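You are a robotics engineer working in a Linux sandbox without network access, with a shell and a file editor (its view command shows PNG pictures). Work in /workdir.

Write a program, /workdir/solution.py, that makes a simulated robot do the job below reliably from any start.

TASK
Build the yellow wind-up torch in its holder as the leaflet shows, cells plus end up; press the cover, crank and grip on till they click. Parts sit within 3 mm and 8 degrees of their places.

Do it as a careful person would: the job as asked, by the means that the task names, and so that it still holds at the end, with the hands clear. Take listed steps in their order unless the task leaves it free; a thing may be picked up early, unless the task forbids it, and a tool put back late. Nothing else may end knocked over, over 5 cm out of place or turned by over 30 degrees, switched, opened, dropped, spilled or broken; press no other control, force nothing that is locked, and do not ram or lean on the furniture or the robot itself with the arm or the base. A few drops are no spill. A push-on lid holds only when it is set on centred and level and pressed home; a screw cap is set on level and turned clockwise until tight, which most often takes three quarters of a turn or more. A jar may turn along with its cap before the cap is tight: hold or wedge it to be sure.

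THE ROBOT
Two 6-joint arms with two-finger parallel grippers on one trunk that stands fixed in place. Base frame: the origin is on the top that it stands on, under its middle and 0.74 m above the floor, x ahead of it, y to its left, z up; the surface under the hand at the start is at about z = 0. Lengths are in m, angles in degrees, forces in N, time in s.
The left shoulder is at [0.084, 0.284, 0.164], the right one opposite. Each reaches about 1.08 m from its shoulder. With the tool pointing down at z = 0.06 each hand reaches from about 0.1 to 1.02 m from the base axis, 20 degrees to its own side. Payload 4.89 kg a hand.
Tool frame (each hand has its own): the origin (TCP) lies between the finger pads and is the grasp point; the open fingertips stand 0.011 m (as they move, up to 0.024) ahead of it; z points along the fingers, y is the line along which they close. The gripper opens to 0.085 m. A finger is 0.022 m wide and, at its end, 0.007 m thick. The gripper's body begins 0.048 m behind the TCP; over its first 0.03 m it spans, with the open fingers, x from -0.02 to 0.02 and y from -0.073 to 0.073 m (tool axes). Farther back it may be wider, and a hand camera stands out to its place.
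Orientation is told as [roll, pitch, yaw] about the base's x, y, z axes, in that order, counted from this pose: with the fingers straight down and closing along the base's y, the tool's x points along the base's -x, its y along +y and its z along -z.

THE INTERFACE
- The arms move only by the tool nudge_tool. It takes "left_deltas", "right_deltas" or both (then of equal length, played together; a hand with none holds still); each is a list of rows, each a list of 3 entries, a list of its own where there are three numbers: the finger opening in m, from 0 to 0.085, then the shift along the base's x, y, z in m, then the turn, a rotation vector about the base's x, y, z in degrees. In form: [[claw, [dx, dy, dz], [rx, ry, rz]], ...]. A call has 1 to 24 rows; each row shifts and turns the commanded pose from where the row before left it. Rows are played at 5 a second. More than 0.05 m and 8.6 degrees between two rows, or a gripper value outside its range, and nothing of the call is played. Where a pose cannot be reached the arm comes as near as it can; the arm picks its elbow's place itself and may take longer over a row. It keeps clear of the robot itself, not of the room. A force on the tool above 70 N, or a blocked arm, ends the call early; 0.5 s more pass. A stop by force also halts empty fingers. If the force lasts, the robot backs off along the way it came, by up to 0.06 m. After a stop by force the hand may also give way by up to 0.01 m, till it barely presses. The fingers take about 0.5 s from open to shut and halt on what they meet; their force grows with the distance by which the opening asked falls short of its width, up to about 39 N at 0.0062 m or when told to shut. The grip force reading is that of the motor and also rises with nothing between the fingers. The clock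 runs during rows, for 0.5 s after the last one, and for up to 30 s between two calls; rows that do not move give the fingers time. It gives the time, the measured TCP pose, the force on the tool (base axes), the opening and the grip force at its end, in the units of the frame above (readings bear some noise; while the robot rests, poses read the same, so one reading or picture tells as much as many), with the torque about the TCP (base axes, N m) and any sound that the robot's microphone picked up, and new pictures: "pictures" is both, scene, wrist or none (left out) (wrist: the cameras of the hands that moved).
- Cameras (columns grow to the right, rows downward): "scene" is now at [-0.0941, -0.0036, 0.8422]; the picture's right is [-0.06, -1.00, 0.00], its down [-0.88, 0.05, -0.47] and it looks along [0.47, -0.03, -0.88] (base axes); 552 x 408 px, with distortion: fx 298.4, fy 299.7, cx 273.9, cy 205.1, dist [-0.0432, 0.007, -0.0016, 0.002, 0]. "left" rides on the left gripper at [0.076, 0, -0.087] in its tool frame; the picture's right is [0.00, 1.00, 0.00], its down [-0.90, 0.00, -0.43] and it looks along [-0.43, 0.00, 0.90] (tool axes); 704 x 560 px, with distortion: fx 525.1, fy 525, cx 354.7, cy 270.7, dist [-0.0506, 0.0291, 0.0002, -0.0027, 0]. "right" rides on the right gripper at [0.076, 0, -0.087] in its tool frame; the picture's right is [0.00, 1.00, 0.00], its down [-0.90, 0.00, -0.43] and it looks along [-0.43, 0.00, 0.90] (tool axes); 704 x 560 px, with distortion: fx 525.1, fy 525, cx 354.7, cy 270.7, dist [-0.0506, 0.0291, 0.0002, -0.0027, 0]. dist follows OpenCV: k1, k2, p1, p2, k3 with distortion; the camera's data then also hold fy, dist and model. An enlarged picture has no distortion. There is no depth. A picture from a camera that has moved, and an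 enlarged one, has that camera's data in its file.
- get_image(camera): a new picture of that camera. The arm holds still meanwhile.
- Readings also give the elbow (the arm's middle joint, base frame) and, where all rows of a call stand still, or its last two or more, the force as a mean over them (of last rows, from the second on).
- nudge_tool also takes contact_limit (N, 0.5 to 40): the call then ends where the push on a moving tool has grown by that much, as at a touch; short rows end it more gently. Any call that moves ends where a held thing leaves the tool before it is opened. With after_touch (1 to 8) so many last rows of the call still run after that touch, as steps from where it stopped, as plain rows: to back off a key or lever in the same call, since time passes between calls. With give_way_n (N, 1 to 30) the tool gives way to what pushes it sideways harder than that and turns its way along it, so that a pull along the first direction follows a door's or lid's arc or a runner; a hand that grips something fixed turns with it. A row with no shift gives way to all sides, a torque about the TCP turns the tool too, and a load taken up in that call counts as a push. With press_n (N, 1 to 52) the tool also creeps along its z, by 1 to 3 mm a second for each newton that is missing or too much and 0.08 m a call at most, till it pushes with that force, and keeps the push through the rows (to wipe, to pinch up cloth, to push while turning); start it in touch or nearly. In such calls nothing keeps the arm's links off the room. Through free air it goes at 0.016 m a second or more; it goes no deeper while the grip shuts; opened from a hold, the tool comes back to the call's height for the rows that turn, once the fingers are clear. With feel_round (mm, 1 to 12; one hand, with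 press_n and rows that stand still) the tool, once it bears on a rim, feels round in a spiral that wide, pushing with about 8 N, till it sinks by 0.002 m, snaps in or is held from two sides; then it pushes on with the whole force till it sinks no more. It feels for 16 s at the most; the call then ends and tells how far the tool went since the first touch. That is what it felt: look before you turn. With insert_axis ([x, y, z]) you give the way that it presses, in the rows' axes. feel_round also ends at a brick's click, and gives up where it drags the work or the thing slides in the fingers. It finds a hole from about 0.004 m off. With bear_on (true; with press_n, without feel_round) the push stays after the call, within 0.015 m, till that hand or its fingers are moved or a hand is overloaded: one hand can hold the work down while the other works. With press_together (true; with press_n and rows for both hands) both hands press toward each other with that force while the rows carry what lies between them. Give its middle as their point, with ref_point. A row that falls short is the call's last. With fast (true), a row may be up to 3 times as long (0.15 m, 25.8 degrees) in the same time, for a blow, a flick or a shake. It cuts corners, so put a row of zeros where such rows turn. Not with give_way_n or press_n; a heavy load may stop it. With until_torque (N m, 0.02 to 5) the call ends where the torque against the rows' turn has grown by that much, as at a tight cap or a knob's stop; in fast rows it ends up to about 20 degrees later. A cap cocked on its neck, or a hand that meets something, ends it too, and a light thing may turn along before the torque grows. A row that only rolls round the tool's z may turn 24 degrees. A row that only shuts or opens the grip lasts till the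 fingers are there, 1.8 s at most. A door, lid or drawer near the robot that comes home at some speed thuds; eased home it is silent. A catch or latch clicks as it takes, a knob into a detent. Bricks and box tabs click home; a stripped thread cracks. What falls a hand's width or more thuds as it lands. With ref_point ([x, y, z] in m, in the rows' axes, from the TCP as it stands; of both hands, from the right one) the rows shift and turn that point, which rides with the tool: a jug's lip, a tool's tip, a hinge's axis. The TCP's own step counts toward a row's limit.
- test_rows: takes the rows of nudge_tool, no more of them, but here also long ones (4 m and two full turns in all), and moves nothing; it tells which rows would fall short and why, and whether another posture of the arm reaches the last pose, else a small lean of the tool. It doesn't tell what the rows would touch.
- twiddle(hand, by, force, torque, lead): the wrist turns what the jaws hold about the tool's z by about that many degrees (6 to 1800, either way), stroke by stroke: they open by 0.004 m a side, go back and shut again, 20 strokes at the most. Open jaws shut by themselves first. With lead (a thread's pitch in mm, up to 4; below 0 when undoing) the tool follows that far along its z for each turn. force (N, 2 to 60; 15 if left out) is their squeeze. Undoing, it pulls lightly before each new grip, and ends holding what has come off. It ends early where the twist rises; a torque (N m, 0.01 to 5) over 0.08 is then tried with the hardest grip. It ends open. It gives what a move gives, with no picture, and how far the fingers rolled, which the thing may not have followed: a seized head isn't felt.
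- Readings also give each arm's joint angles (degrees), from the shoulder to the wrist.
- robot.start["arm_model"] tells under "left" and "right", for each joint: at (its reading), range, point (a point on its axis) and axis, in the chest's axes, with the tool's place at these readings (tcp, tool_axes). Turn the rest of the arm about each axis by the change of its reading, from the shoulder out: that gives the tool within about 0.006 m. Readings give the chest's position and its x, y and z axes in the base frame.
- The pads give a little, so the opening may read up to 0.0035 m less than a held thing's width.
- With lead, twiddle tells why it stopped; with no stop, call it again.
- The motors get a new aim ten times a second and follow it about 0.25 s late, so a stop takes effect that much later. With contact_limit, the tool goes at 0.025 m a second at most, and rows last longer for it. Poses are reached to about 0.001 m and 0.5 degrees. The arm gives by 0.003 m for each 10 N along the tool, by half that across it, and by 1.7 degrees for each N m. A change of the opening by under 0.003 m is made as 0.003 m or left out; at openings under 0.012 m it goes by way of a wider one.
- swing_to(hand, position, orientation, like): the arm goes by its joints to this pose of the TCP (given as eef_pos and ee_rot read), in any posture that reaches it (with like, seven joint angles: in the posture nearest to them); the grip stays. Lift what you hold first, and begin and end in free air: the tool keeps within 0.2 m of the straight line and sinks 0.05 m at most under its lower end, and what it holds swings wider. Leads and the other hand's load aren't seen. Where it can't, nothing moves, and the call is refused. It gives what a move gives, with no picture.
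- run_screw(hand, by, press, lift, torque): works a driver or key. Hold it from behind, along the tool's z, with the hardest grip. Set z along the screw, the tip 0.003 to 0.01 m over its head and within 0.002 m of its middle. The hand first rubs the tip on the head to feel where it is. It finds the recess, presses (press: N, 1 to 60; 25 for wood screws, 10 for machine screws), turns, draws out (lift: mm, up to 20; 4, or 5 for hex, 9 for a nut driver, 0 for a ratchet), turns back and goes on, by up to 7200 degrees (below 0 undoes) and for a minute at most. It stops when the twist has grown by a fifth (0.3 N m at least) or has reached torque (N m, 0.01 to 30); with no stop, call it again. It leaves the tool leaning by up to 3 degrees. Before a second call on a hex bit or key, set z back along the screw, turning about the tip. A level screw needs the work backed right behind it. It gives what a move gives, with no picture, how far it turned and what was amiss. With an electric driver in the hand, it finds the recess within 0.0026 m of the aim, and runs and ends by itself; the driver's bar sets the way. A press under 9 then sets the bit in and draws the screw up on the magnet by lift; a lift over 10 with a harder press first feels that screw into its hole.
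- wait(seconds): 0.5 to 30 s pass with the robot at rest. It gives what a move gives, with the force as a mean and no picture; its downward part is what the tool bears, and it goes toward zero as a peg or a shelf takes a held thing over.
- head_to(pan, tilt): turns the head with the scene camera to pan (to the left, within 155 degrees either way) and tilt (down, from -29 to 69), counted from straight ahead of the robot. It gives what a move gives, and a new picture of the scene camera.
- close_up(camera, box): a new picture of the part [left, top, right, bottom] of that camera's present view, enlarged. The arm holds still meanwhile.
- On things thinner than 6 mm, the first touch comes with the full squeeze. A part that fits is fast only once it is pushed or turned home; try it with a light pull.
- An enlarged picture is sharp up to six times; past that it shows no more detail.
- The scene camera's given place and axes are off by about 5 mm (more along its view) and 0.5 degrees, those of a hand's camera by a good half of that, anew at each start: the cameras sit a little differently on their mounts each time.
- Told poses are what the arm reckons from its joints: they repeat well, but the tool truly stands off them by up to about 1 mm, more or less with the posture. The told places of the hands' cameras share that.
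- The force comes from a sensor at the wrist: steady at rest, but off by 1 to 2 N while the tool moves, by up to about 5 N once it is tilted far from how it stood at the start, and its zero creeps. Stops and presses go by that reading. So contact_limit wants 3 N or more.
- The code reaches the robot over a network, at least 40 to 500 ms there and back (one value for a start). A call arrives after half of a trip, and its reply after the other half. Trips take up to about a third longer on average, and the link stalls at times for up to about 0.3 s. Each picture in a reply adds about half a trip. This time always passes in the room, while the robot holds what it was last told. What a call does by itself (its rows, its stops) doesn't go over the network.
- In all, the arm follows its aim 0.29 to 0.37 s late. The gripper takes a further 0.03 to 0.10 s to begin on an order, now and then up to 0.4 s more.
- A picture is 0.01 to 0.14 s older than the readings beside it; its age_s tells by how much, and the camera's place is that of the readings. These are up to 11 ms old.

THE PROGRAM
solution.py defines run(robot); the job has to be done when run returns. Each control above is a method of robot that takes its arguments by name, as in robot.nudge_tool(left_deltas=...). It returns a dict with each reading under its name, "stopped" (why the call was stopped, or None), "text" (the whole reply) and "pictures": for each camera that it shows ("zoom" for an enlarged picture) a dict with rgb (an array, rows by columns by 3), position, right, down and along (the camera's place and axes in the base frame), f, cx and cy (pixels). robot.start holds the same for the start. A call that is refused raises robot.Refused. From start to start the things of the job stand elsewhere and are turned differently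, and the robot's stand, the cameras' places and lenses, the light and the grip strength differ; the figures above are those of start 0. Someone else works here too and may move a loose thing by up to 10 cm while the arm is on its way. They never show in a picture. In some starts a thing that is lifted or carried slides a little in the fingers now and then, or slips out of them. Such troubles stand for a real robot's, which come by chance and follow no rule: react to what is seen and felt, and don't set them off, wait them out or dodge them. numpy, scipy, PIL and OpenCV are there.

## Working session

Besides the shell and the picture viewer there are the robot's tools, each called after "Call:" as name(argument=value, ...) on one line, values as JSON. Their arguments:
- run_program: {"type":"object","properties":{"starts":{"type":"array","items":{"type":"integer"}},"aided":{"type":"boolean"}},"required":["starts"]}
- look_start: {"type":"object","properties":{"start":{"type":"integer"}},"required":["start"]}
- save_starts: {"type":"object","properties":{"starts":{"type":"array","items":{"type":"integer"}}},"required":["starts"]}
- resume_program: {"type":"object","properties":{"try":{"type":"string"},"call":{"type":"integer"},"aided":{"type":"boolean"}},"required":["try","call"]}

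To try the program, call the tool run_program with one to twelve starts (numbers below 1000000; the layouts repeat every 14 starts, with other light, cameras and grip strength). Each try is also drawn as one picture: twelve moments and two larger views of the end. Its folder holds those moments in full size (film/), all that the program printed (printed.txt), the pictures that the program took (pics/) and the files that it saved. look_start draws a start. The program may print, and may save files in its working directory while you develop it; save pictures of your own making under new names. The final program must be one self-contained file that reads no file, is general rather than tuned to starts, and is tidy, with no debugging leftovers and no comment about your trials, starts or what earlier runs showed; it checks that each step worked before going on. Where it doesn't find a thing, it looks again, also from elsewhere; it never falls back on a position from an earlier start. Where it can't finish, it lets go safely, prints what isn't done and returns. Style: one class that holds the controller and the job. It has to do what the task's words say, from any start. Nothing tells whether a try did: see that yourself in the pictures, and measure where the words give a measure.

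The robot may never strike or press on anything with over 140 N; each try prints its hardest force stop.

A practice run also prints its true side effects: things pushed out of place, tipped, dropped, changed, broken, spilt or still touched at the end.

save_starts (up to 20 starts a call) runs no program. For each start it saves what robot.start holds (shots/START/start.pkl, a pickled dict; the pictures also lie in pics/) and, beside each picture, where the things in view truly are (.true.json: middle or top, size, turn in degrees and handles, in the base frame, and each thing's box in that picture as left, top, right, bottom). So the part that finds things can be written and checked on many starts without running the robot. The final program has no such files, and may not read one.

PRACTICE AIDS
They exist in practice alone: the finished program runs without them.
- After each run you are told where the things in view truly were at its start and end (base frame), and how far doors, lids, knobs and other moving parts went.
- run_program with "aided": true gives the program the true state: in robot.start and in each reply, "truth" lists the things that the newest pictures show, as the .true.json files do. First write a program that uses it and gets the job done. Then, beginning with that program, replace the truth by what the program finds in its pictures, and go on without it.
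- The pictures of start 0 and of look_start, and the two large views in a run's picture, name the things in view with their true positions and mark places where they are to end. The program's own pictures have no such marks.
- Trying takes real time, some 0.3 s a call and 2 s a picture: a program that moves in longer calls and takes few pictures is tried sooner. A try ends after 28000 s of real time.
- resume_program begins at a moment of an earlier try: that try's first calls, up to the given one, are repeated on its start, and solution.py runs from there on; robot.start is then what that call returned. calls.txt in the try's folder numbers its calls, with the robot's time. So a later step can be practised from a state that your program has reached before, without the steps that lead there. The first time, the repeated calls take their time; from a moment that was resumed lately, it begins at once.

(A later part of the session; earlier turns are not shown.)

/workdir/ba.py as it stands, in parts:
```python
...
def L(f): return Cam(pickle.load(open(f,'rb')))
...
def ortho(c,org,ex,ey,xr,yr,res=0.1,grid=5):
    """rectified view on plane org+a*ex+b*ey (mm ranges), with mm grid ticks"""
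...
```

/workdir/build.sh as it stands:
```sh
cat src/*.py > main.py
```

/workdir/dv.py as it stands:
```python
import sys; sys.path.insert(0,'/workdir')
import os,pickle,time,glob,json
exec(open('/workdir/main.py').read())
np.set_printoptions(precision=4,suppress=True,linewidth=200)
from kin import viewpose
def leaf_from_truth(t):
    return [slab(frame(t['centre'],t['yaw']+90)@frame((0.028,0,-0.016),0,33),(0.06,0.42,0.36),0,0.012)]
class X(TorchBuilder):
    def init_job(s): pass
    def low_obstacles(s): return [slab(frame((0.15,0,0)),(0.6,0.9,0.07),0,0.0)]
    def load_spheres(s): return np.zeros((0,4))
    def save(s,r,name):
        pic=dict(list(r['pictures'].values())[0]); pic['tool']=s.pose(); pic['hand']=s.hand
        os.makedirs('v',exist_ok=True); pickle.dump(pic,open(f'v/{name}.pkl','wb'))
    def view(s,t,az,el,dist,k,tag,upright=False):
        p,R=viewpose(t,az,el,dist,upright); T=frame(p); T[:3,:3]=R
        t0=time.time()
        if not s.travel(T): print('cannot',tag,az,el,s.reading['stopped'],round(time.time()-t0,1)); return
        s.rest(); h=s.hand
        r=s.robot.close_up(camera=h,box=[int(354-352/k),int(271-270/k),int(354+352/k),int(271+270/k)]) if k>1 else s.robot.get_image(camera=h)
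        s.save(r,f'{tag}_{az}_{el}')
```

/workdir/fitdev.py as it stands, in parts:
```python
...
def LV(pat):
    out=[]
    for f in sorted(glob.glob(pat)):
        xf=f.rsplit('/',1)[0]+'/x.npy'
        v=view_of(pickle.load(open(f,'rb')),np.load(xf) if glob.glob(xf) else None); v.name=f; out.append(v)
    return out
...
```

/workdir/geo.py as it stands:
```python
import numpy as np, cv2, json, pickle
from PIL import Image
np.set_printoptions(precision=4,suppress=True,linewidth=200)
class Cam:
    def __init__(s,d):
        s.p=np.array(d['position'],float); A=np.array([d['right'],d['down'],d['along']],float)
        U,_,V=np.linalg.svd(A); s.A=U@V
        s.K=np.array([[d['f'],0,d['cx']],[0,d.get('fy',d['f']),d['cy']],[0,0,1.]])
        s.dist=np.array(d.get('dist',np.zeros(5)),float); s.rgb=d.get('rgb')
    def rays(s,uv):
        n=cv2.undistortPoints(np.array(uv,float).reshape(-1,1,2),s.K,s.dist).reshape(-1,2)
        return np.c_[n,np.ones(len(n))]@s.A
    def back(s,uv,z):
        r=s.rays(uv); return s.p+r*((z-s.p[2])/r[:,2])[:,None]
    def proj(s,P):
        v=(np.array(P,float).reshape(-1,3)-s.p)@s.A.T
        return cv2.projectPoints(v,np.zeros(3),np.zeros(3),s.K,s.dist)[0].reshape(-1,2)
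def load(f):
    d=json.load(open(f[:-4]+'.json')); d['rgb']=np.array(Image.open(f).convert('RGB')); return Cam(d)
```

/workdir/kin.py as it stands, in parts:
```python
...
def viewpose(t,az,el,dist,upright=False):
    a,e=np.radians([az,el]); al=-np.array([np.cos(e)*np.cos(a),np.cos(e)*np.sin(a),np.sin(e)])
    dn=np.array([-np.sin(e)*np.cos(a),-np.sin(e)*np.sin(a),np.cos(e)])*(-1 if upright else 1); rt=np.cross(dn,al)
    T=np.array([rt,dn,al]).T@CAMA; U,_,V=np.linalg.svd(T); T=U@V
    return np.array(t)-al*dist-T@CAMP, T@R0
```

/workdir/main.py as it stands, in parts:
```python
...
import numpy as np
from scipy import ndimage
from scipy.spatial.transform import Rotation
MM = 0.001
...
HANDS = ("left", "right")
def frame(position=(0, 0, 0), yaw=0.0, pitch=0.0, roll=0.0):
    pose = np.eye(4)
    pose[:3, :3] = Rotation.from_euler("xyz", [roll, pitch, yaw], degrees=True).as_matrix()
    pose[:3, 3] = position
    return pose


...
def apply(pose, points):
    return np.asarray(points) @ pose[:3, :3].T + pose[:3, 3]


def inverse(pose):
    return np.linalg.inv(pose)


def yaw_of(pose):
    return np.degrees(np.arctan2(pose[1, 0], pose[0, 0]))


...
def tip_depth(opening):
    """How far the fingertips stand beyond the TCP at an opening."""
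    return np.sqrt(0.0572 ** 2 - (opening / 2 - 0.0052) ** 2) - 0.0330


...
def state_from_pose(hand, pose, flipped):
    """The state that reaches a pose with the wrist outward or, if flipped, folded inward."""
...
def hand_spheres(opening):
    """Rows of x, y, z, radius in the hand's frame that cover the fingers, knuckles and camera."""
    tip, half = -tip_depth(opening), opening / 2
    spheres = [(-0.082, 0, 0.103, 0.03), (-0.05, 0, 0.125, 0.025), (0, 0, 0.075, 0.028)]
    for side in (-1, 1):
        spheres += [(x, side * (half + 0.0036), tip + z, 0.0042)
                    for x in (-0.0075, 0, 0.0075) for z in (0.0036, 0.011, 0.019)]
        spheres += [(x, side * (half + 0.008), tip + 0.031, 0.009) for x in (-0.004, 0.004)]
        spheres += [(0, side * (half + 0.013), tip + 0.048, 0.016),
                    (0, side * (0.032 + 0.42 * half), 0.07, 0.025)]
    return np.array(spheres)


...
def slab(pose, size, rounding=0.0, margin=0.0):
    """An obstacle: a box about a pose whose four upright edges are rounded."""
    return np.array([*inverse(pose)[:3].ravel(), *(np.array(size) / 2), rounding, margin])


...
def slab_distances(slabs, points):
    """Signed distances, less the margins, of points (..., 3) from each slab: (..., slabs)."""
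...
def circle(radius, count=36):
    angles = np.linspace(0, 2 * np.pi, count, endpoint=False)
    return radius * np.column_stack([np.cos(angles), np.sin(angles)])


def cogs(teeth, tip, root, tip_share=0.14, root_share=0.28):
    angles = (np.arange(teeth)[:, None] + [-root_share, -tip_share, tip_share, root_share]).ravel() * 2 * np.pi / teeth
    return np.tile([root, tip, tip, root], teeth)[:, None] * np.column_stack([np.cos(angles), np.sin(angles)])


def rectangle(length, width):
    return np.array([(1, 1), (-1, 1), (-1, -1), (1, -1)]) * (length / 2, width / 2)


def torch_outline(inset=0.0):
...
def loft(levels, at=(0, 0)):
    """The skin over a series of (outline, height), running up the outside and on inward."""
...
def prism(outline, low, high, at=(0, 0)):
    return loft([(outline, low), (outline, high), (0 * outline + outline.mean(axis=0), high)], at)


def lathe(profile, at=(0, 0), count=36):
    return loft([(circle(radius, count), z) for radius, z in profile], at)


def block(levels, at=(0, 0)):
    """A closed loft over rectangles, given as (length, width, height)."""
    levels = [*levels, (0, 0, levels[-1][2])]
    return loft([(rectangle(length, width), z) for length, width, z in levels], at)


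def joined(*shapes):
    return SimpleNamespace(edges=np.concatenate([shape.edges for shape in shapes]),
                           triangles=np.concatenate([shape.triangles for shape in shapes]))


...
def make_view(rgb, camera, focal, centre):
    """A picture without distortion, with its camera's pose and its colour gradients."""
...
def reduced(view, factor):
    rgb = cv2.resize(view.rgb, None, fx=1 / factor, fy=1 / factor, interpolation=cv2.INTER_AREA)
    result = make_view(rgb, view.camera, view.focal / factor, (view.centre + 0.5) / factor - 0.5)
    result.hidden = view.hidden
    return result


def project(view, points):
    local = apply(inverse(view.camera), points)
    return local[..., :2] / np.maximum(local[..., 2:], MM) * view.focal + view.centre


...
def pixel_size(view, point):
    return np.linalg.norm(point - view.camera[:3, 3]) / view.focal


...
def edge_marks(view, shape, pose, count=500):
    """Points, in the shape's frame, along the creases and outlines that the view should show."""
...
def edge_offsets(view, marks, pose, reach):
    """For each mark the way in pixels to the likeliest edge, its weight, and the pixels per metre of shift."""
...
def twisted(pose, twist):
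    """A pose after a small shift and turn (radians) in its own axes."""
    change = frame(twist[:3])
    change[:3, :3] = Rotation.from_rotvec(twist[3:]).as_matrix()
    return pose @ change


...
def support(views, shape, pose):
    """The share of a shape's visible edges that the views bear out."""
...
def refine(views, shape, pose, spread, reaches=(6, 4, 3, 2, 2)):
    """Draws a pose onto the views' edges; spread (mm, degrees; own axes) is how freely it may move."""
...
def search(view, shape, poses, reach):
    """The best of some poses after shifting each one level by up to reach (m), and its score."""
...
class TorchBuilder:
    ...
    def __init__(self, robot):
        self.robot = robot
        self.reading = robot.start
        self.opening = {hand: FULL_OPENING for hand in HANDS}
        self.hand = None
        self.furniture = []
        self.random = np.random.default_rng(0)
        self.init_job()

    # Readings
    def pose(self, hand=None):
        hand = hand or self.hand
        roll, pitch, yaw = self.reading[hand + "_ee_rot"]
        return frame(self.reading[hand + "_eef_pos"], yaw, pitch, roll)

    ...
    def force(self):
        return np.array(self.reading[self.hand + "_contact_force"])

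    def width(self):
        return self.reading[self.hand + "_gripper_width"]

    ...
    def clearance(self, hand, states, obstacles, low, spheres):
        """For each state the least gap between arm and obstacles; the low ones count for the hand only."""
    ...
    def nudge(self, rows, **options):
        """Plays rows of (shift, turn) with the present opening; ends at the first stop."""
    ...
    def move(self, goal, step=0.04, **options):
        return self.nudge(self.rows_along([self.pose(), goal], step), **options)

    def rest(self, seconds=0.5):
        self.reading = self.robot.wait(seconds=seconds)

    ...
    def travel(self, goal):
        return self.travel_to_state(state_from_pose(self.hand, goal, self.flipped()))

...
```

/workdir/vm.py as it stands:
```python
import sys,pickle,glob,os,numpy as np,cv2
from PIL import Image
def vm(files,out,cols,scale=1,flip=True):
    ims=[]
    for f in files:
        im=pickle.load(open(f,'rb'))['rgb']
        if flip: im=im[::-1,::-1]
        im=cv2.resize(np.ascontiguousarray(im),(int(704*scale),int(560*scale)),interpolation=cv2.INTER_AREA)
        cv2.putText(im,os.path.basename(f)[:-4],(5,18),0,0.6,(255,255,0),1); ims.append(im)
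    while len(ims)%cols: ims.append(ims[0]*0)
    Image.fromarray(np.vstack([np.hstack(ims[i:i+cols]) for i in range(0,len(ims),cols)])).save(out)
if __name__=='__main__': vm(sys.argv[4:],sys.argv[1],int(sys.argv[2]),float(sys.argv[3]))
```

View /workdir/tmp/m.png

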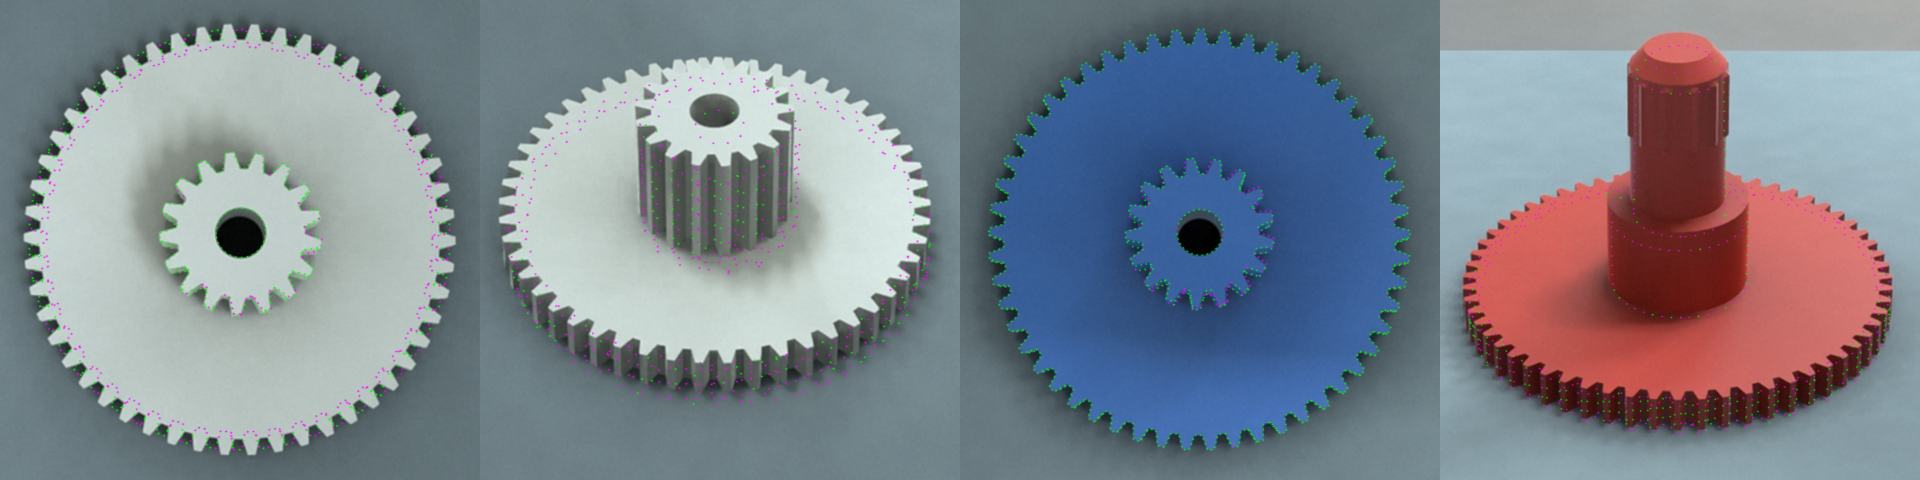

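```bash
cd /workdir
cat > solution.py <<'EOF'
import sys; sys.path.insert(0,'/workdir')
from dv import *
def run(robot):
    b=X(robot)
    def snap(h,name,k=1):
        b.hand=h; b.rest()
        b.save(robot.close_up(camera=h,box=[int(354-350/k),int(271-270/k),int(354+350/k),int(271+270/k)]),name)
    b.hand='left'; b.move(frame((0.33,0.2,0.33),-90))
    t=np.array([0.33,0.2,0.37])
    p,R=viewpose(t,-90,15,0.27); T=frame(p); T[:3,:3]=R
    b.hand='right'; b.move(frame((0.36,-0.15,0.42),90)); print(b.move(T))
    info={}
    for yaw in (-90,0):
        b.hand='left'; b.move(frame((0.33,0.2,0.33),yaw))
        for o in ((85,60,40,20,10,0) if yaw else (0,85)):
            b.hand='left'; b.opening['left']=o*MM; b.nudge([(np.zeros(3),np.zeros(3))]*4)
            snap('right',f'f{yaw}_{o}',1.4); info[f'f{yaw}_{o}']=(b.pose('left'),b.reading['left_gripper_width'])
            if yaw: snap('left',f'own_{o}')
    snap('right','whole',1)
    pickle.dump(info,open('info.pkl','wb')); print({k:v[1] for k,v in info.items()})
    b.hand='right'; b.move(frame((0.4,-0.25,0.42),0))
    b.hand='left'; b.move(frame((0.33,0.3,0.25),0)); b.move(frame((0.37,0.33,0.2),0)); b.move(frame((0.37,0.33,0.05),0))
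    for o in (85,60,40,20,5):
        b.opening['left']=o*MM; b.move(frame((0.37,0.33,0.03),0)); b.rest()
        t0=b.reading['clock']; s=b.move(frame((0.37,0.33,0.005),0),step=0.0015,contact_limit=3)
        b.rest(); print(o,b.width(),b.pose()[:3,3],b.force(),s,b.reading['clock']-t0)
        b.move(frame((0.37,0.33,0.04),0))
    print(b.reading['text'])
EOF
```

```text
(no output)
```

Call:
run_program(starts=[0], aided=true)

```text
start 0: the program ran to its end; ended at 80 s after 72 calls; force stops 1, the hardest at 88 N; side effects: none; picture: runs/009_start0/film.png
truly, at the start (base frame, m): bottom case middle [0.267, 0.268, 0.016], turned -87.0 degrees; short cell middle [0.087, 0.081, 0.009], turned -103.0 degrees; short cell middle [0.242, 0.131, 0.009], turned -32.0 degrees; short cell middle [0.208, 0.23, 0.009], turned 35.0 degrees; dynamo middle [0.151, 0.136, 0.01], turned -91.0 degrees; white gear middle [0.198, 0.127, 0.006], turned -83.0 degrees; blue gear middle [0.053, 0.172, 0.006], turned -63.0 degrees; switch board middle [0.004, -0.151, 0.018], turned -74.0 degrees; triple reflector middle [0.197, -0.217, 0.013], turned -111.0 degrees; flat lens middle [0.015, -0.189, 0.018], turned -74.0 degrees; top cover middle [0.267, -0.309, 0.014], turned -87.0 degrees; crank grip middle [0.069, -0.202, 0.008], turned -87.0 degrees; gear carton middle [0.53, 0.44, 0.065], turned -87.0 degrees; leaflet middle [0.427, 0.084, 0.133], turned -88.0 degrees; dynamo carton middle [0.54, -0.41, 0.05], turned -94.0 degrees
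truly, at the end (base frame, m): bottom case middle [0.267, 0.268, 0.016], turned -87.0 degrees; short cell middle [0.087, 0.081, 0.009], turned -103.0 degrees; short cell middle [0.242, 0.131, 0.009], turned -32.0 degrees; short cell middle [0.208, 0.23, 0.009], turned 35.0 degrees; dynamo middle [0.151, 0.136, 0.01], turned -91.0 degrees; white gear middle [0.198, 0.127, 0.006], turned -83.0 degrees; blue gear middle [0.053, 0.172, 0.006], turned -63.0 degrees; switch board middle [0.004, -0.151, 0.018], turned -74.0 degrees; triple reflector middle [0.197, -0.217, 0.013], turned -111.0 degrees; flat lens middle [0.015, -0.189, 0.018], turned -74.0 degrees; top cover middle [0.267, -0.309, 0.014], turned -87.0 degrees; crank grip middle [0.069, -0.202, 0.008], turned -87.0 degrees; gear carton middle [0.53, 0.44, 0.065], turned -87.0 degrees; leaflet middle [0.454, 0.077, 0.133], turned -95.0 degrees; adapter middle [0.253, 0.566, 0.011], turned 4.0 degrees; torch middle [0.14, 0.565, 0.011], turned 3.0 degrees
None
{'f-90_85': 0.085, 'f-90_60': 0.0605, 'f-90_40': 0.0406, 'f-90_20': 0.0203, 'f-90_10': 0.0105, 'f-90_0': 0.0, 'f0_0': 0.0, 'f0_85': 0.085}
85 0.085 [0.3702 0.3295 0.0299] [-0.3 -0.2  0.2] stopped in row 3 (left hand): the force on the tool changed by as much as was asked; the commanded pose now lies on the row's line, as far along as the tool got 2.200000000000003
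60 0.0605 [0.3706 0.3298 0.0304] [-0.5  0.7  1.4] stopped in row 2 (left hand): the force on the tool changed by as much as was asked; the commanded pose now lies on the row's line, as far along as the tool got 2.1000000000000014
40 0.0406 [0.3705 0.3297 0.0224] [0.  0.2 0.2] stopped in row 7 (left hand): the force on the tool changed by as much as was asked; the commanded pose now lies on the row's line, as far along as the tool got 3.1000000000000014
20 0.0203 [0.3703 0.3298 0.0241] [0.3 0.2 1. ] stopped in row 6 (left hand): the force on the tool changed by as much as was asked; the commanded pose now lies on the row's line, as far along as the tool got 2.9000000000000057
5 0.0047 [0.3699 0.3297 0.024 ] [0.1 0.5 0.8] stopped in row 6 (left hand): the force on the tool changed by as much as was asked; the commanded pose now lies on the row's line, as far along as the tool got 2.9000000000000057
clock: 80.0
left_eef_pos: [0.3701, 0.3306, 0.0403]
left_ee_rot: [0.1, 0.0, 0.0]
left_contact_force: [-0.1, 0.2, -0.4]
left_ft_torque: [-0.01, -0.04, 0.02]
left_gripper_width: 0.0047
left_grasp_force: 0.0
left_joint angles: [-8.4, -7.4, 0.0, 148.1, 140.7, 90.1, -8.4]
left_elbow: [0.007, 0.4051, 0.5851]
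right_eef_pos: [0.3994, -0.2495, 0.421]
right_ee_rot: [0.1, -0.2, 0.0]
right_contact_force: [0.1, 0.1, -1.0]
right_ft_torque: [-0.03, 0.03, 0.05]
right_gripper_width: 0.085
right_grasp_force: 0.0
right_joint angles: [5.9, -17.3, 0.0, 93.6, 76.5, 89.9, 5.9]
right_elbow: [-0.0671, -0.4259, 0.5699]
left joints allow a turn about the tool's z of: [160.0, -180.0]
chest position: [0.0, 0.0, 0.164]
chest axes: [[1.0, 0.0, 0.0], [0.0, 1.0, 0.0], [0.0, 0.0, 1.0]]
head pan, tilt: [-3.1, 62.0]
stops so far: 1, the hardest at 88 N
```

```bash
cd /workdir && V=runs/009_start0/v; grep -n -i "stop" runs/009_start0/calls.txt | head -8 | cut -c1-250; python vm.py tmp/m.png 4 0.68 $V/f-90_85.pkl $V/f-90_40.pkl $V/f-90_10.pkl $V/f0_0.pkl $V/whole.pkl $V/own_85.pkl $V/own_40.pkl $V/own_10.pkl
```

```text
(no output)
```

View /workdir/tmp/m.png

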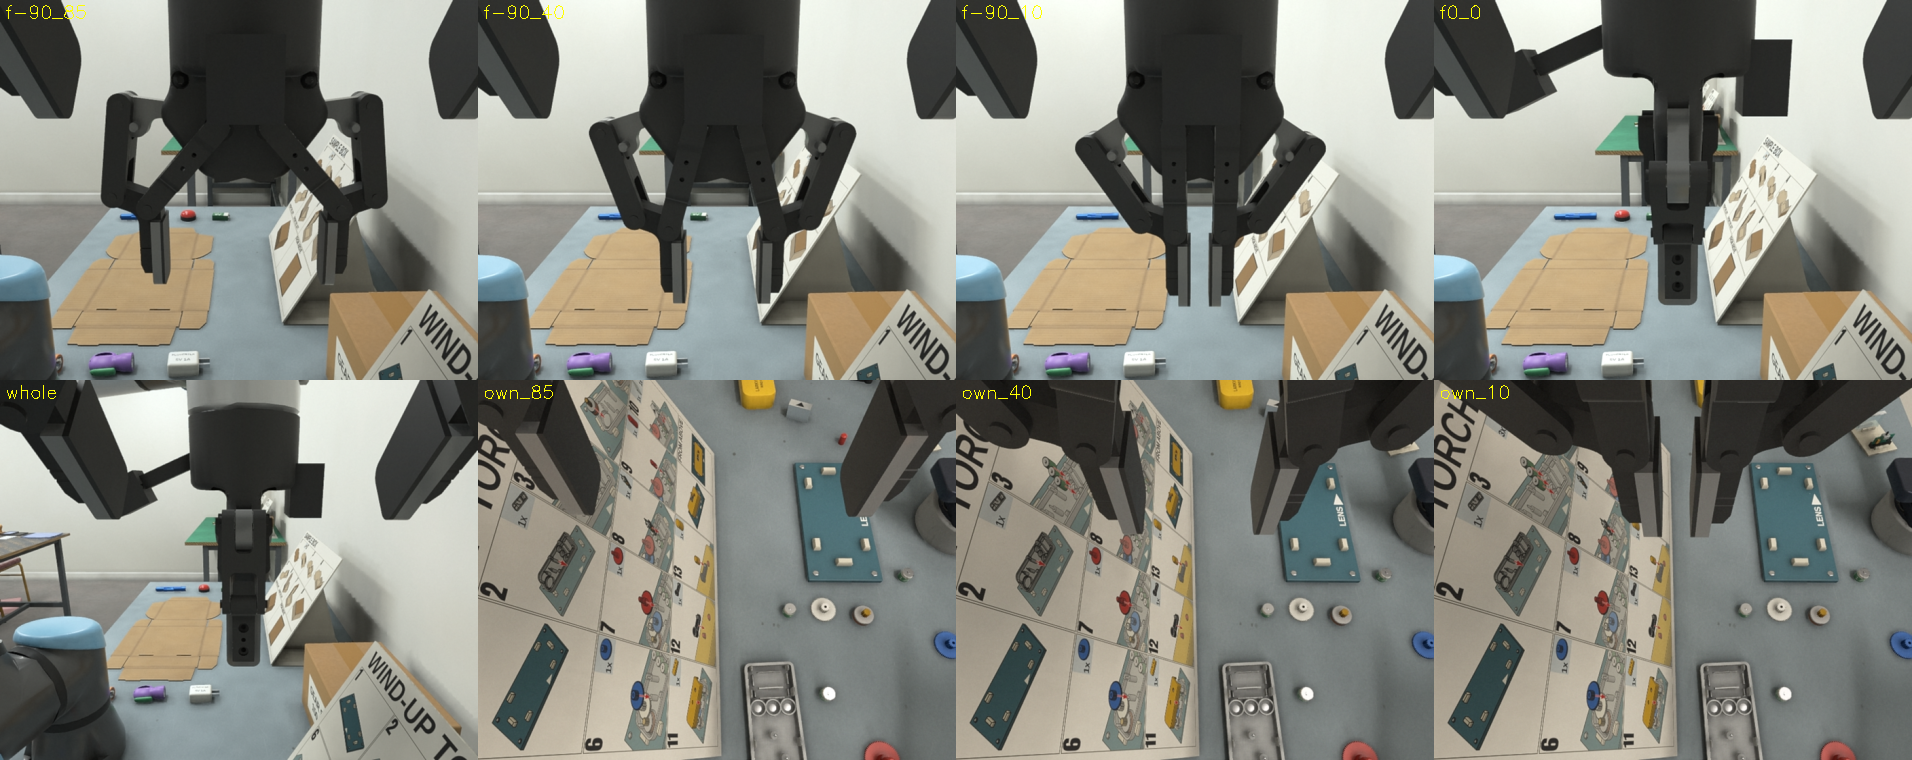

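```bash
cd /workdir && cat > tmp/t4.py <<'EOF'
import sys; sys.path.insert(0,'/workdir')
from ba import *
V='runs/009_start0/'; info=pickle.load(open(V+'info.pkl','rb'))
ims=[]
for n in('f-90_85','f-90_40','f-90_10'):
    c=L(V+f'v/{n}.pkl'); T=info[n][0]; c.rgb=(255*(c.rgb/255.)**.55).astype(np.uint8)
    ims.append(ortho(c,T[:3,3]-T[:3,0]*.011,T[:3,1],T[:3,2],(-3,80),(-30,90),0.18,10))
c=L(V+'v/f0_0.pkl'); T=info['f0_0'][0]; c.rgb=(255*(c.rgb/255.)**.55).astype(np.uint8)
ims.append(ortho(c,T[:3,3]-T[:3,1]*.008,T[:3,0],T[:3,2],(-41,50),(-30,90),0.18,10))
Image.fromarray(np.hstack(ims)).save('tmp/m.png')
EOF
python tmp/t4.py; cat runs/009_start0/calls.txt | sed -n 48,56p | cut -c1-200
```

```text
48 52.7 s nudge_tool
49 53.8 s wait
50 55.0 s nudge_tool
51 56.0 s wait
52 56.9 s nudge_tool
53 57.8 s nudge_tool
54 59.0 s wait
55 60.0 s nudge_tool
56 61.1 s wait
```

View /workdir/tmp/m.png

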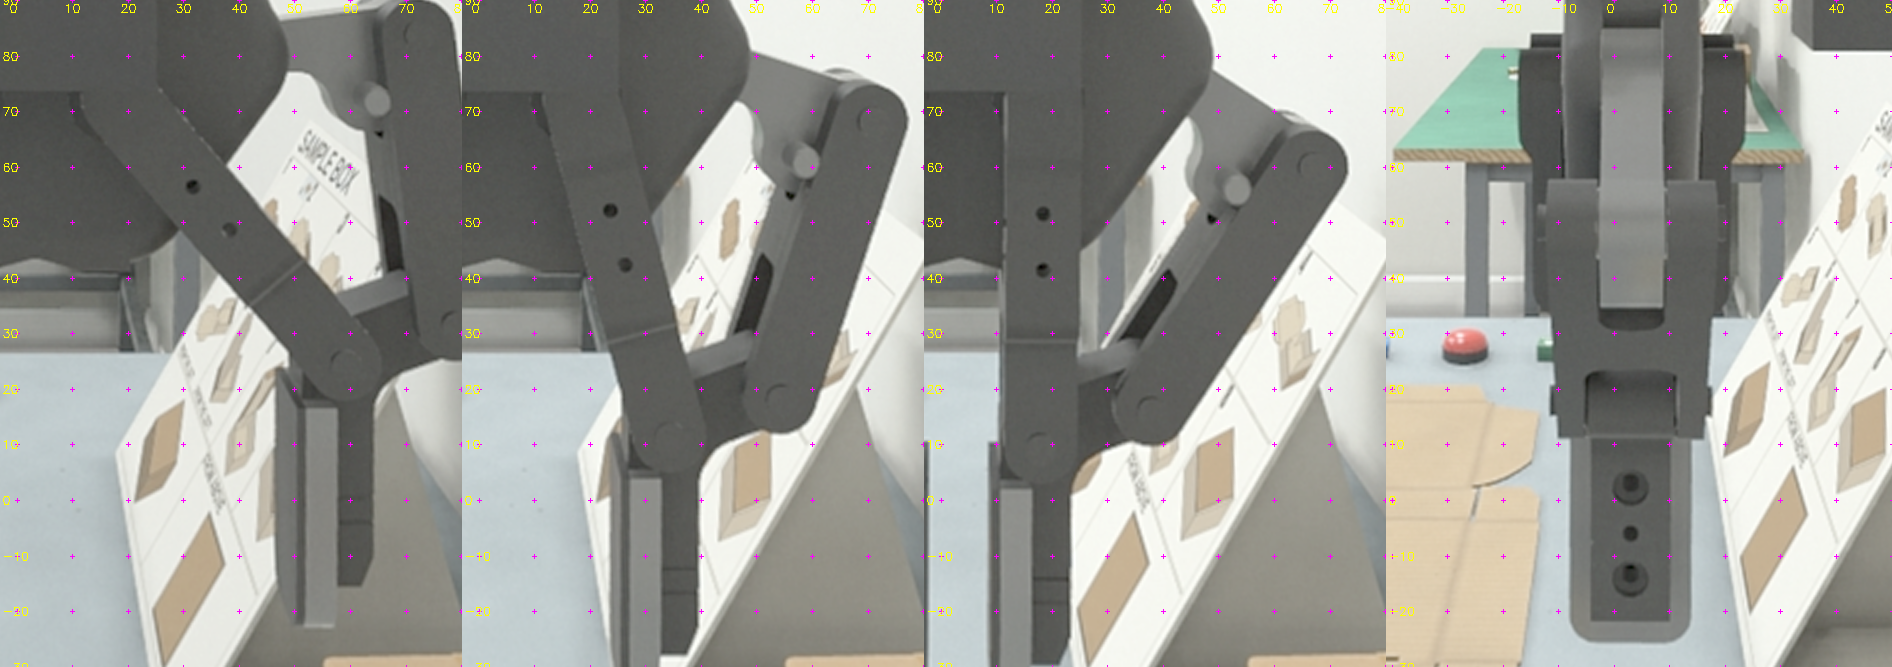

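```bash
cd /workdir && python - <<'EOF'
import re
s=open('src/30_shapes.py').read()
a=s.index('def cogs('); b=s.index('def rectangle(')
s=s[:a]+s[b:]
s+='''

def cogs(teeth, low, high):
    """A toothed wheel, as the circles of its teeth's tips and roots."""
    return joined(*(prism(circle(0.3 * teeth + extra, 48), low, high) for extra in (0.65, -0.55)))


def cloud_of(shape):
    """Points about 2 mm apart on a shape's creases, and more sparsely on its faces."""
    start, end, first, second = np.moveaxis(shape.edges, 1, 0)
    counts = np.ceil(np.linalg.norm(end - start, axis=1) / (2 * MM) * ((first * second).sum(axis=1) < 0.87))
    points = [np.linspace(a, b, int(count) + 1) for a, b, count in zip(start, end, counts) if count]
    a, b, c = np.moveaxis(shape.triangles, 1, 0)
    areas = np.linalg.norm(np.cross(b - a, c - a), axis=1) / 2
    random = np.random.default_rng(0)
    faces = shape.triangles[random.choice(len(areas), int(areas.sum() / 12e-6), p=areas / areas.sum())]
    points = np.vstack([*points, np.einsum("ni,nij->nj", random.dirichlet([1, 1, 1], len(faces)), faces)])
    return points[np.unique(np.rint(points / MM), axis=0, return_index=True)[1]]


def finger_boxes(narrowest, widest):
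    """Rows of middle and size, in the hand's frame, of boxes that hold the fingers between two openings."""
    tip = -tip_depth(narrowest)
    boxes = [((0, 0, 0.08), (0.04, 0.146, 0.076))]
    for side in (-1, 1):
        for width, inner, outer, rise in MM * np.array([(22, 0, 7, 0), (15, 6, 12, 3.5), (15, 6, 15, 8),
                                                        (15, 6, 19, 14), (15, 6, 24, 22), (30, 0, 33, 32)]):
            inner, outer = inner + narrowest / 2, outer + widest / 2
            boxes.append(((0, side * (inner + outer) / 2, (tip + rise + 0.045) / 2),
                          (width, outer - inner, 0.045 - tip - rise)))
    return np.array(boxes)


def box_triangles(boxes):
    cube = block([(1000, 1000, -500), (1000, 1000, 500)]).triangles
    return np.concatenate([cube * size + middle for middle, size in boxes])
'''
open('src/30_shapes.py','w').write(s)
s=open('src/20_arm.py').read()
s=s.replace("(0, 0, 0.075, 0.028)]","(0, 0, 0.075, 0.028),\n               (0.036, 0, 0.1, 0.026)]")
open('src/20_arm.py','w').write(s)
EOF
cat > src/35_parts.py <<'EOF'


# The things of the job. Each one's frame has its origin on its underside and x toward the lens end.

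PINS = {"white gear": (-42.0, 6.4, 14), "blue gear": (-24.4, -5.3, 18), "red gear": (-3.4, 4.1, 22)}
CELL_ROWS = (16.4, -16.4, 0)


def holder_shape():
    lugs = [block([(16, 8.8, 8), (16, 8.8, 13.4), (13.2, 5.8, 16.4)], (x, y))
            for x in (55.5, -48.5) for y in (32.8, -32.8)]
    lugs += [block([(8.8, 20, 8), (8.8, 20, 13.4), (5.8, 17.2, 16.4)], (x, 0)) for x in (77.3, -77.3)]
    return joined(block([(200, 96, 0), (200, 96, 6.5), (198.6, 94.8, 8)]), *lugs,
                  prism(np.array([(39.5, -39), (20, -32), (20, -46)]), 8, 8.2))


def case_shape():
    def rib(x, y, length, width, top, lead=1.4):
        narrowed = [max(size - 1.2 * lead / 1.4, 0.4) for size in (length, width)]
        return block([(length, width, 3), (length, width, top - lead), (*narrowed, top)], (x, y))

    shapes = [loft([(torch_outline(), 0), (torch_outline(), 11), (torch_outline(3), 11), (torch_outline(3), 3)]),
              lathe([(14.4, 3), (14.4, 8), (13.2, 8), (12.4, 6.5), (12.4, 3)], (-54.5, -8)),
              rib(34.3, 0, 1.7, 28, 9), rib(45, 0, 2.3, 28, 9), rib(62.3, 0, 1.5, 28, 9), rib(-68, 8.5, 2.8, 8, 17, 2.8)]
    shapes += [lathe([(3.8, 3), (3.8, z), (1.5, z), (1.5, z + 8), (0.6, z + 9.6), (0, z + 9.6)], (x, y), 18)
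               for x, y, z in PINS.values()]
    for y in CELL_ROWS:
        shapes += [lathe([(8.65, 3), (8.65, 9), (7.42, 9), (7.42, 3)], (24.5, y), 24),
                   prism(circle(4, 18), 3, 3.1, (24.5, y))]
    for side in (-1, 1):
        shapes += [rib(39.5, side * 18.55, 8, 2.3, 9), rib(54, side * 19.55, 13, 2.3, 9),
                   rib(66.4, side * 20.7, 5.9, 2.5, 16, 2.4), rib(-10.5, side * 23.4, 8, 2.8, 17, 2.8),
                   rib(39.5, side * 23.4, 8, 2.8, 17, 2.8)]
    return joined(*shapes)


def gear_shape(teeth):
    return joined(cogs(teeth, 0, 3), cogs(17, 3, 12), prism(circle(1.72), 11.9, 12))


def crank_shape():
    end = np.roll(circle(6, 24), 8, axis=0)[:17] + (30, 0)
    return joined(lathe([(8, 0), (8, 10.35), (7, 11.4), (0, 11.4)]), prism(np.vstack([(4, -5), end, (4, 5)]), 0, 7),
                  lathe([(2.5, 7), (2.5, 14), (1.35, 15.2), (0, 15.2)], (30, 0), 18))


def kind(shape, period=0, host="case", seat=(0, 0, 0), entry=0, holds=(), push=12, clicks=False):
    """period: the turn that looks the same (0 if round). seat: its place on its host. entry: how far above
    that place it first meets its guides. holds: x, fingertip height, width, and the hand's yaw (None for any)."""
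    cloud = cloud_of(shape)
    return SimpleNamespace(shape=shape, cloud=cloud, low=cloud.min(axis=0), high=cloud.max(axis=0), period=period,
                           host=host, seat=frame(MM * np.array(seat)), entry=entry * MM, push=push, clicks=clicks,
                           holds=[SimpleNamespace(x=x * MM, height=height * MM, width=width * MM, yaw=yaw)
                                  for x, height, width, yaw in holds])


CELL = joined(lathe([(6.4, 0), (7.15, 0.75), (7.15, 14.9), (6.45, 15.6), (2, 15.6), (2, 17.1), (0, 17.1)]),
              lathe([(7.16, 10.8), (7.16, 10.81)]))
CELLS = [f"cell {number}" for number in (1, 2, 3)]
KINDS = {
    "holder": kind(holder_shape(), 360, None),
    "rest": kind(joined(prism(rectangle(68, 52), 0, 4),
                        *(block([(3.2, 25, 4), (3.2, 25, 7.5), (1.8, 24, 9)], (x, 0)) for x in (-26, -14, 15.2, 24.8))),
                 360, None),
    "case": kind(case_shape(), 360, "holder", (0, 0, 8), 8.4, [(x, 2.5, 56, 0) for x in (0, 18, -18)]),
    **{name: kind(CELL, seat=(24.5, y, 3), entry=6, holds=[(0, 7.5, 14, None), (0, 9.3, 14, None)], push=30)
       for name, y in zip(CELLS, CELL_ROWS)},
    "dynamo": kind(joined(lathe([(11.4, 0), (12.1, 0.8), (12.1, 9.3), (11.5, 10), (0, 10)]), cogs(13, 10, 20)),
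                   seat=(-54.5, -8, 3), entry=5, holds=[(0, 11.8, 8, None)], push=25),
    "white gear": kind(gear_shape(50), seat=PINS["white gear"], entry=9.6, holds=[(0, 5, 10, None)]),
    "blue gear": kind(gear_shape(53), seat=PINS["blue gear"], entry=9.6, holds=[(0, 5, 10, None)]),
    "red gear": kind(joined(cogs(59, 0, 3), lathe([(5.8, 3), (5.8, 10), (3.75, 10), (3.75, 23), (2.5, 25), (0, 25)])),
                     seat=PINS["red gear"], entry=9.6, holds=[(0, 4.7, 11.5, None)]),
    "board": kind(joined(prism(rectangle(8, 34), 0, 7), prism(rectangle(1.6, 33), 7, 20), prism(rectangle(8, 10), 16, 22),
                         lathe([(1.6, 22), (1.6, 26.8), (0.8, 28), (0, 28)], count=18)),
                  180, seat=(39.5, 0, 3), entry=6, holds=[(0, 17, 8, 90)]),
    "button": kind(lathe([(5, 0), (5, 15.5), (3.2, 17.5), (0, 17.5)]), host="board", seat=(0, 0, 22), entry=6,
                   holds=[(0, 5, 10, None)]),
    "lens": kind(joined(prism(rectangle(5.6, 38), 0, 26.4), prism(rectangle(5.65, 38.05), 26.4, 28)), 180,
                 seat=(66.3, 0, 3), entry=13, holds=[(0, 16, 5.6, 90), (0, 17, 38, 0)]),
    "reflector": kind(joined(prism(rectangle(14.8, 36), 0, 26), prism(np.array([(5.3, 0), (-4.7, 7.1), (-4.7, -7.1)]), 26, 26.1)),
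                      360, seat=(53.9, 0, 3), entry=6, holds=[(-3, 16, 36, 0)]),
    "cover": kind(joined(loft([(torch_outline(), 0), (torch_outline(), 26.2), (torch_outline(0.6), 27), (0 * torch_outline(), 27)]),
                         prism(circle(5.2), 26.9, 27.05, PINS["red gear"][:2]), prism(circle(6.2), 26.9, 27.05, (39.5, 0))),
                  360, seat=(0, 0, 11), entry=12, holds=[(x, 8, 56, 0) for x in (0, 18, -18)], push=48, clicks=True),
    "crank": kind(crank_shape(), 360, "cover", (*PINS["red gear"][:2], 28), 8, [(0, 2.5, 16, 0)], 48, True),
    "grip": kind(lathe([(7, 0), (7, 14), (5.5, 15.5), (0, 15.5)]), host="crank", seat=(30, 0, 7), entry=8.2,
                 holds=[(0, 4, 14, None)], push=48, clicks=True),
}
STEPS = [name for name, entry in KINDS.items() if entry.host]
EOF
cat > src/70_seeing.py <<'EOF'

    # Seeing with the hands' cameras

    def look(self, points, ignore=()):
        """A close-up of some points by the working hand's camera; other known things may hide parts of it."""
        camera = self.pose() @ self.mounts[self.hand]
        lens = self.robot.start["pictures"][self.hand]
        view = enlarge(self.robot, self.hand, lens, camera, points)
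        view.hidden = [apply(self.pose(), box_triangles(finger_boxes(self.width(), self.width())))]
        for name in self.poses:
            pose = self.pose_of(name)
            if name not in ignore and np.linalg.norm(pose[:2, 3] - np.mean(points, axis=0)[:2]) < 0.16:
                view.hidden.append(apply(pose, KINDS[name].shape.triangles))
        return view

    def pose_of(self, name):
        return self.pose() @ self.in_hand if name == self.held else self.poses[name]

    def locate(self, name, reach, turn=0.0, spread=(2, 2, 0.3, 0.05, 0.05, 2), pose=None):
        """Looks for a thing within reach (m) and turn (degrees) of where it is thought to be."""
        shape = KINDS[name].shape
        pose = self.pose_of(name) if pose is None else pose
        view = self.look(apply(pose, corners_of(name, reach + 2 * MM)), [name])
        turns = turns_of(name, turn)
        pose = search(view, shape, [pose @ frame(yaw=yaw) for yaw in turns], reach)[0]
        pose = settle(view, shape, pose, np.array(spread) * (1, 1, 1, 1, 1, KINDS[name].period > 0))
        return pose, likeness(view, name, pose), view

    def calibrate(self):
        """Finds how the working hand's camera sits on its mount, from views of the holder all round."""
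        shape, holder = KINDS["holder"].shape, self.poses["holder"]
        views, fits = [], []
        for yaw, height in ((0, 0.11), (90, 0.13), (150, 0.12), (-150, 0.12), (-90, 0.13), (180, 0.1)):
            goal = frame(holder[:3, 3] + (0, 0, height), yaw) @ frame((-0.025, 0, 0))
            if self.travel(goal):
                self.rest()
                pose, score, view = self.locate("holder", 0.016, 2, (4, 4, 4, 0.5, 0.5, 2))
                self.note("calibrate", yaw, score, view, "holder", pose)
                if score > 0.3:
                    views.append(view)
                    fits.append(pose)
        if len(views) < 3:
            raise RuntimeError(f"the {self.hand} hand's camera does not see the holder")
        holder, change = fit_mount(views, shape, fits)
        self.mounts[self.hand] = self.mounts[self.hand] @ change
        self.calibrated.add(self.hand)
        return holder
EOF
cat >> src/40_vision.py <<'EOF'


def settle(view, shape, pose, spread):
    """From a rough pose to an exact one, first in a coarser copy of the view."""
    factor = 0.25 * MM / pixel_size(view, pose[:3, 3])
    if factor > 1.5:
        pose = refine([reduced(view, factor)], shape, pose, spread, (4, 3))
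    pose = search(view, shape, [pose], 0.8 * MM)[0]
    return refine([view], shape, pose, spread, (4, 3, 2, 2))


def fit_mount(views, shape, poses):
    """The level pose of a thing and the change of the camera's mount that suit all views of it."""
    scale = np.array([3 * MM] * 3 + [0.007] * 3 + [MM * 10, MM * 10, 0, 0, 0, 0.03])
    middle = frame([*np.mean([pose[:2, 3] for pose in poses], axis=0), 0], yaw_of(poses[0]))
    marks = [edge_marks(view, shape, pose) for view, pose in zip(views, poses)]
    found = [edge_offsets(view, mark, pose, 2) for view, mark, pose in zip(views, marks, poses)]

    def misfit(values):
        change, pose = twisted(np.eye(4), values[:6] * scale[:6]), twisted(middle, values[6:] * scale[6:])
        errors = [values]
        for view, mark, edges in zip(views, marks, found):
            points = apply(view.camera @ inverse(view.camera @ change) @ pose, mark.points)
            shifts = ((project(view, points) - project(view, edges.points)) * mark.normals).sum(axis=1)
            errors.append(0.5 * np.sqrt(edges.weights) * (shifts - edges.offsets))
        return np.concatenate(errors)

    values = least_squares(misfit, np.zeros(12)).x * scale
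    return twisted(middle, values[6:]), twisted(np.eye(4), values[:6])


def camera_of(picture):
    camera = frame(picture["position"])
    camera[:3, :3] = Rotation.from_matrix(np.transpose([picture[k] for k in ("right", "down", "along")])).as_matrix()
    return camera


def enlarge(robot, name, lens, camera, points):
    """An enlarged view that holds some points, as far as the camera sees them."""
    size = np.array(lens["rgb"].shape[1::-1])
    pixels = project(SimpleNamespace(camera=camera, focal=lens["f"], centre=np.array([lens["cx"], lens["cy"]])), points)
    low, high = np.clip(pixels.min(axis=0), 0, size), np.clip(pixels.max(axis=0), 0, size)
    half = size / 2 * np.clip(((high - low + 8) / size).max(), 1 / (6 if name == "scene" else 3.5), 1)
    middle = np.clip((low + high) / 2, half, size - half)
    picture = robot.close_up(camera=name, box=[int(v) for v in (*(middle - half), *(middle + half))])["pictures"]["zoom"]
    return make_view(picture["rgb"], camera, picture["f"], (picture["cx"], picture["cy"]))


def corners_of(name, margin=0.0):
    extra = np.array([margin, margin, 0])
    return np.array(list(itertools.product(*zip(KINDS[name].low - extra, KINDS[name].high + extra))))


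def turns_of(name, limit):
    """Yaws within a limit, so close together that the thing's ends move by about 1.5 mm."""
    if not KINDS[name].period:
        return [0.0]
    step = np.degrees(1.5 * MM / np.abs(corners_of(name)[:, :2]).max())
    return step * np.arange(-round(limit / step), round(limit / step) + 1)


def likeness(view, name, pose):
    factor = 0.25 * MM / pixel_size(view, pose[:3, 3])
    return support([reduced(view, factor) if factor > 1.2 else view], KINDS[name].shape, pose)
EOF
sed -i 's/^from scipy import ndimage$/from scipy import ndimage\nfrom scipy.optimize import least_squares/' src/10_head.py
cat > src/80_job.py <<'EOF'

    # Choosing how to hold a part

    def low_obstacles(self, ignore=()):
        """The table and the boxes round the things on it."""
        obstacles = [slab(frame((0.15, 0, -0.05)), (2, 2, 0.1))]
        for name, pose in self.poses.items():
            if name != self.held and name not in ignore:
                low, high = KINDS[name].low, KINDS[name].high
                obstacles.append(slab(pose @ frame((low + high) / 2), high - low, 0, 4 * MM))
        return obstacles

    def load_spheres(self):
        if not self.held:
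            return np.zeros((0, 4))
        low, high = KINDS[self.held].low, KINDS[self.held].high
        axes = [np.linspace(a + 0.003, b - 0.003, int((b - a) / 0.025) + 2) for a, b in zip(low, high)]
        points = apply(self.in_hand, list(itertools.product(*axes)))
        return np.column_stack([points, np.full(len(points), 0.004)])

    def finger_gaps(self, name, hands, narrowest, widest):
        """For poses of the hand, the least gap between the fingers and the other things."""
        middle = hands[0][:3, 3]
        points = np.vstack([apply(pose, KINDS[other].cloud) for other, pose in self.poses.items() if other != name])
        floor = min(hand[2, 3] for hand in hands) - tip_depth(narrowest) - 0.012
        points = points[(np.linalg.norm(points[:, :2] - middle[:2], axis=1) < 0.07 + widest / 2) & (points[:, 2] > floor)]
        slabs = [slab(frame(middle), size) for middle, size in finger_boxes(narrowest, widest)]
        return np.array([slab_distances(slabs, apply(inverse(hand), points)).min(initial=0.01) for hand in hands])

    def arm_gaps(self, hand, flipped, poses, opening, rise):
        """For poses of the hand, the arm's least gap there and on the way up from there, and its states."""
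        states = [state_from_pose(hand, pose @ frame((0, 0, lift)), flipped) for pose in poses for lift in (0, rise / 2, rise)]
        gaps = self.clearance(hand, states, self.obstacles(hand), [], hand_spheres(opening))
        return gaps.reshape(-1, 3).min(axis=1), np.array(states[::3])

    @staticmethod
    def grasp_pose(hold, yaw, tilt):
        """The hand's pose in a part's frame; a leaning hand holds it near the pads' lower corner."""
        corner = 0.007 * np.clip(tilt / 20, -1, 1)
        rise = (0.011 - abs(corner)) * abs(np.sin(np.radians(tilt)))
        return frame((hold.x, 0, hold.height + rise), yaw, tilt) @ frame((-corner, 0, tip_depth(hold.width)))

    def plans(self, name, goals, tilts=(0,)):
        """Ways to take a part and to set it at one of some goals, the best first."""
        entry, result = KINDS[name], []
        for hold, tilt in itertools.product(entry.holds, tilts):
            yaws = range(0, 360, 10) if hold.yaw is None else (hold.yaw, hold.yaw + 180)
            grasps = [self.grasp_pose(hold, yaw, tilt) for yaw in yaws]
            wide, loose = hold.width + TAKING_PLAY, hold.width + LEAVING_PLAY
            ends = [([self.poses[name] @ grasp for grasp in grasps], wide, HOVER)]
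            ends += [([goal @ grasp for grasp in grasps], loose, HOVER) for goal in goals]
            gaps = [self.finger_gaps(name, poses, hold.width, opening) for poses, opening, _ in ends]
            for hand, flipped in itertools.product(HANDS, (False, True)):
                costs = []
                for (poses, opening, rise), near in zip(ends, gaps):
                    far, states = self.arm_gaps(hand, flipped, poses, opening, rise)
                    cost = 12 * np.exp(-near / (1.2 * MM)) + 4 * np.exp(-far / 0.008) + (states[:, 5] / 150) ** 4
                    costs.append(np.where((near > 0.3 * MM) & (far > 0), cost, np.inf))
                change = 1.5 * flipped + 2 * (hand != self.hand or flipped != self.flipped()) + abs(tilt) / 10
                for i, (k, goal) in itertools.product(range(len(grasps)), enumerate(goals, 1)):
                    j = costs[k].argmin() if hold.yaw is None else i
                    cost = costs[0][i] + costs[k][j] + change + 0.3 * entry.holds.index(hold)
                    if np.isfinite(cost):
                        result.append(SimpleNamespace(cost=cost, hand=hand, flipped=flipped, hold=hold, grasp=grasps[i],
                                                      goal=goal, release=goal @ grasps[j]))
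        return sorted(result, key=lambda plan: plan.cost)

    def seats(self, name):
        entry = KINDS[name]
        seat = self.poses[entry.host] @ entry.seat
        return [seat, seat @ frame(yaw=180)] if entry.period == 180 else [seat]
EOF
python - <<'EOF'
s=open('/workdir/src/35_parts.py').read()
s+='''HOVER, TAKING_PLAY, LEAVING_PLAY = 0.05, 0.012, 0.005
'''
open('/workdir/src/35_parts.py','w').write(s)
s=open('/workdir/src/60_motion.py').read()
s=s.replace("        self.init_job()\n","""        self.mounts = {hand: inverse(self.pose(hand)) @ camera_of(robot.start["pictures"][hand]) for hand in HANDS}
        self.calibrated = set()
        self.poses = {}
        self.held = self.in_hand = None
""")
open('/workdir/src/60_motion.py','w').write(s)
EOF
sh build.sh; python - <<'EOF'
import json
t=json.load(open('/workdir/runs/005_start7/truth.json'))
print(type(t)); print(t if not isinstance(t,(list,dict)) else (t[:3] if isinstance(t,list) else list(t.items())[:3]))
print(sorted({x['name'] for x in (t if isinstance(t,list) else t.values())}))
EOF
time python main.py
```

```text
<class 'list'>
[{'name': 'bottom case', 'centre': [0.028, -0.251, 0.016], 'size': [0.145, 0.056, 0.032], 'yaw': 78.0, 'tilt': 0, 'foot_top_z': [0.0, 0.032]}, {'name': 'short cell', 'centre': [-0.033, -0.088, 0.009], 'size': [0.014, 0.014, 0.017], 'yaw': 117.0, 'tilt': 0, 'foot_top_z': [0.0, 0.017]}, {'name': 'short cell', 'centre': [0.12, -0.265, 0.009], 'size': [0.014, 0.014, 0.017], 'yaw': -166.0, 'tilt': 0, 'foot_top_z': [0.0, 0.017]}]
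['blue gear', 'bottom case', 'crank arm', 'crank grip', 'dynamo', 'flat lens', 'push button', 'red gear', 'short cell', 'switch board', 'top cover', 'triple reflector', 'white gear']
real	0m1.137s
user	0m0.811s
sys	0m0.182s
```

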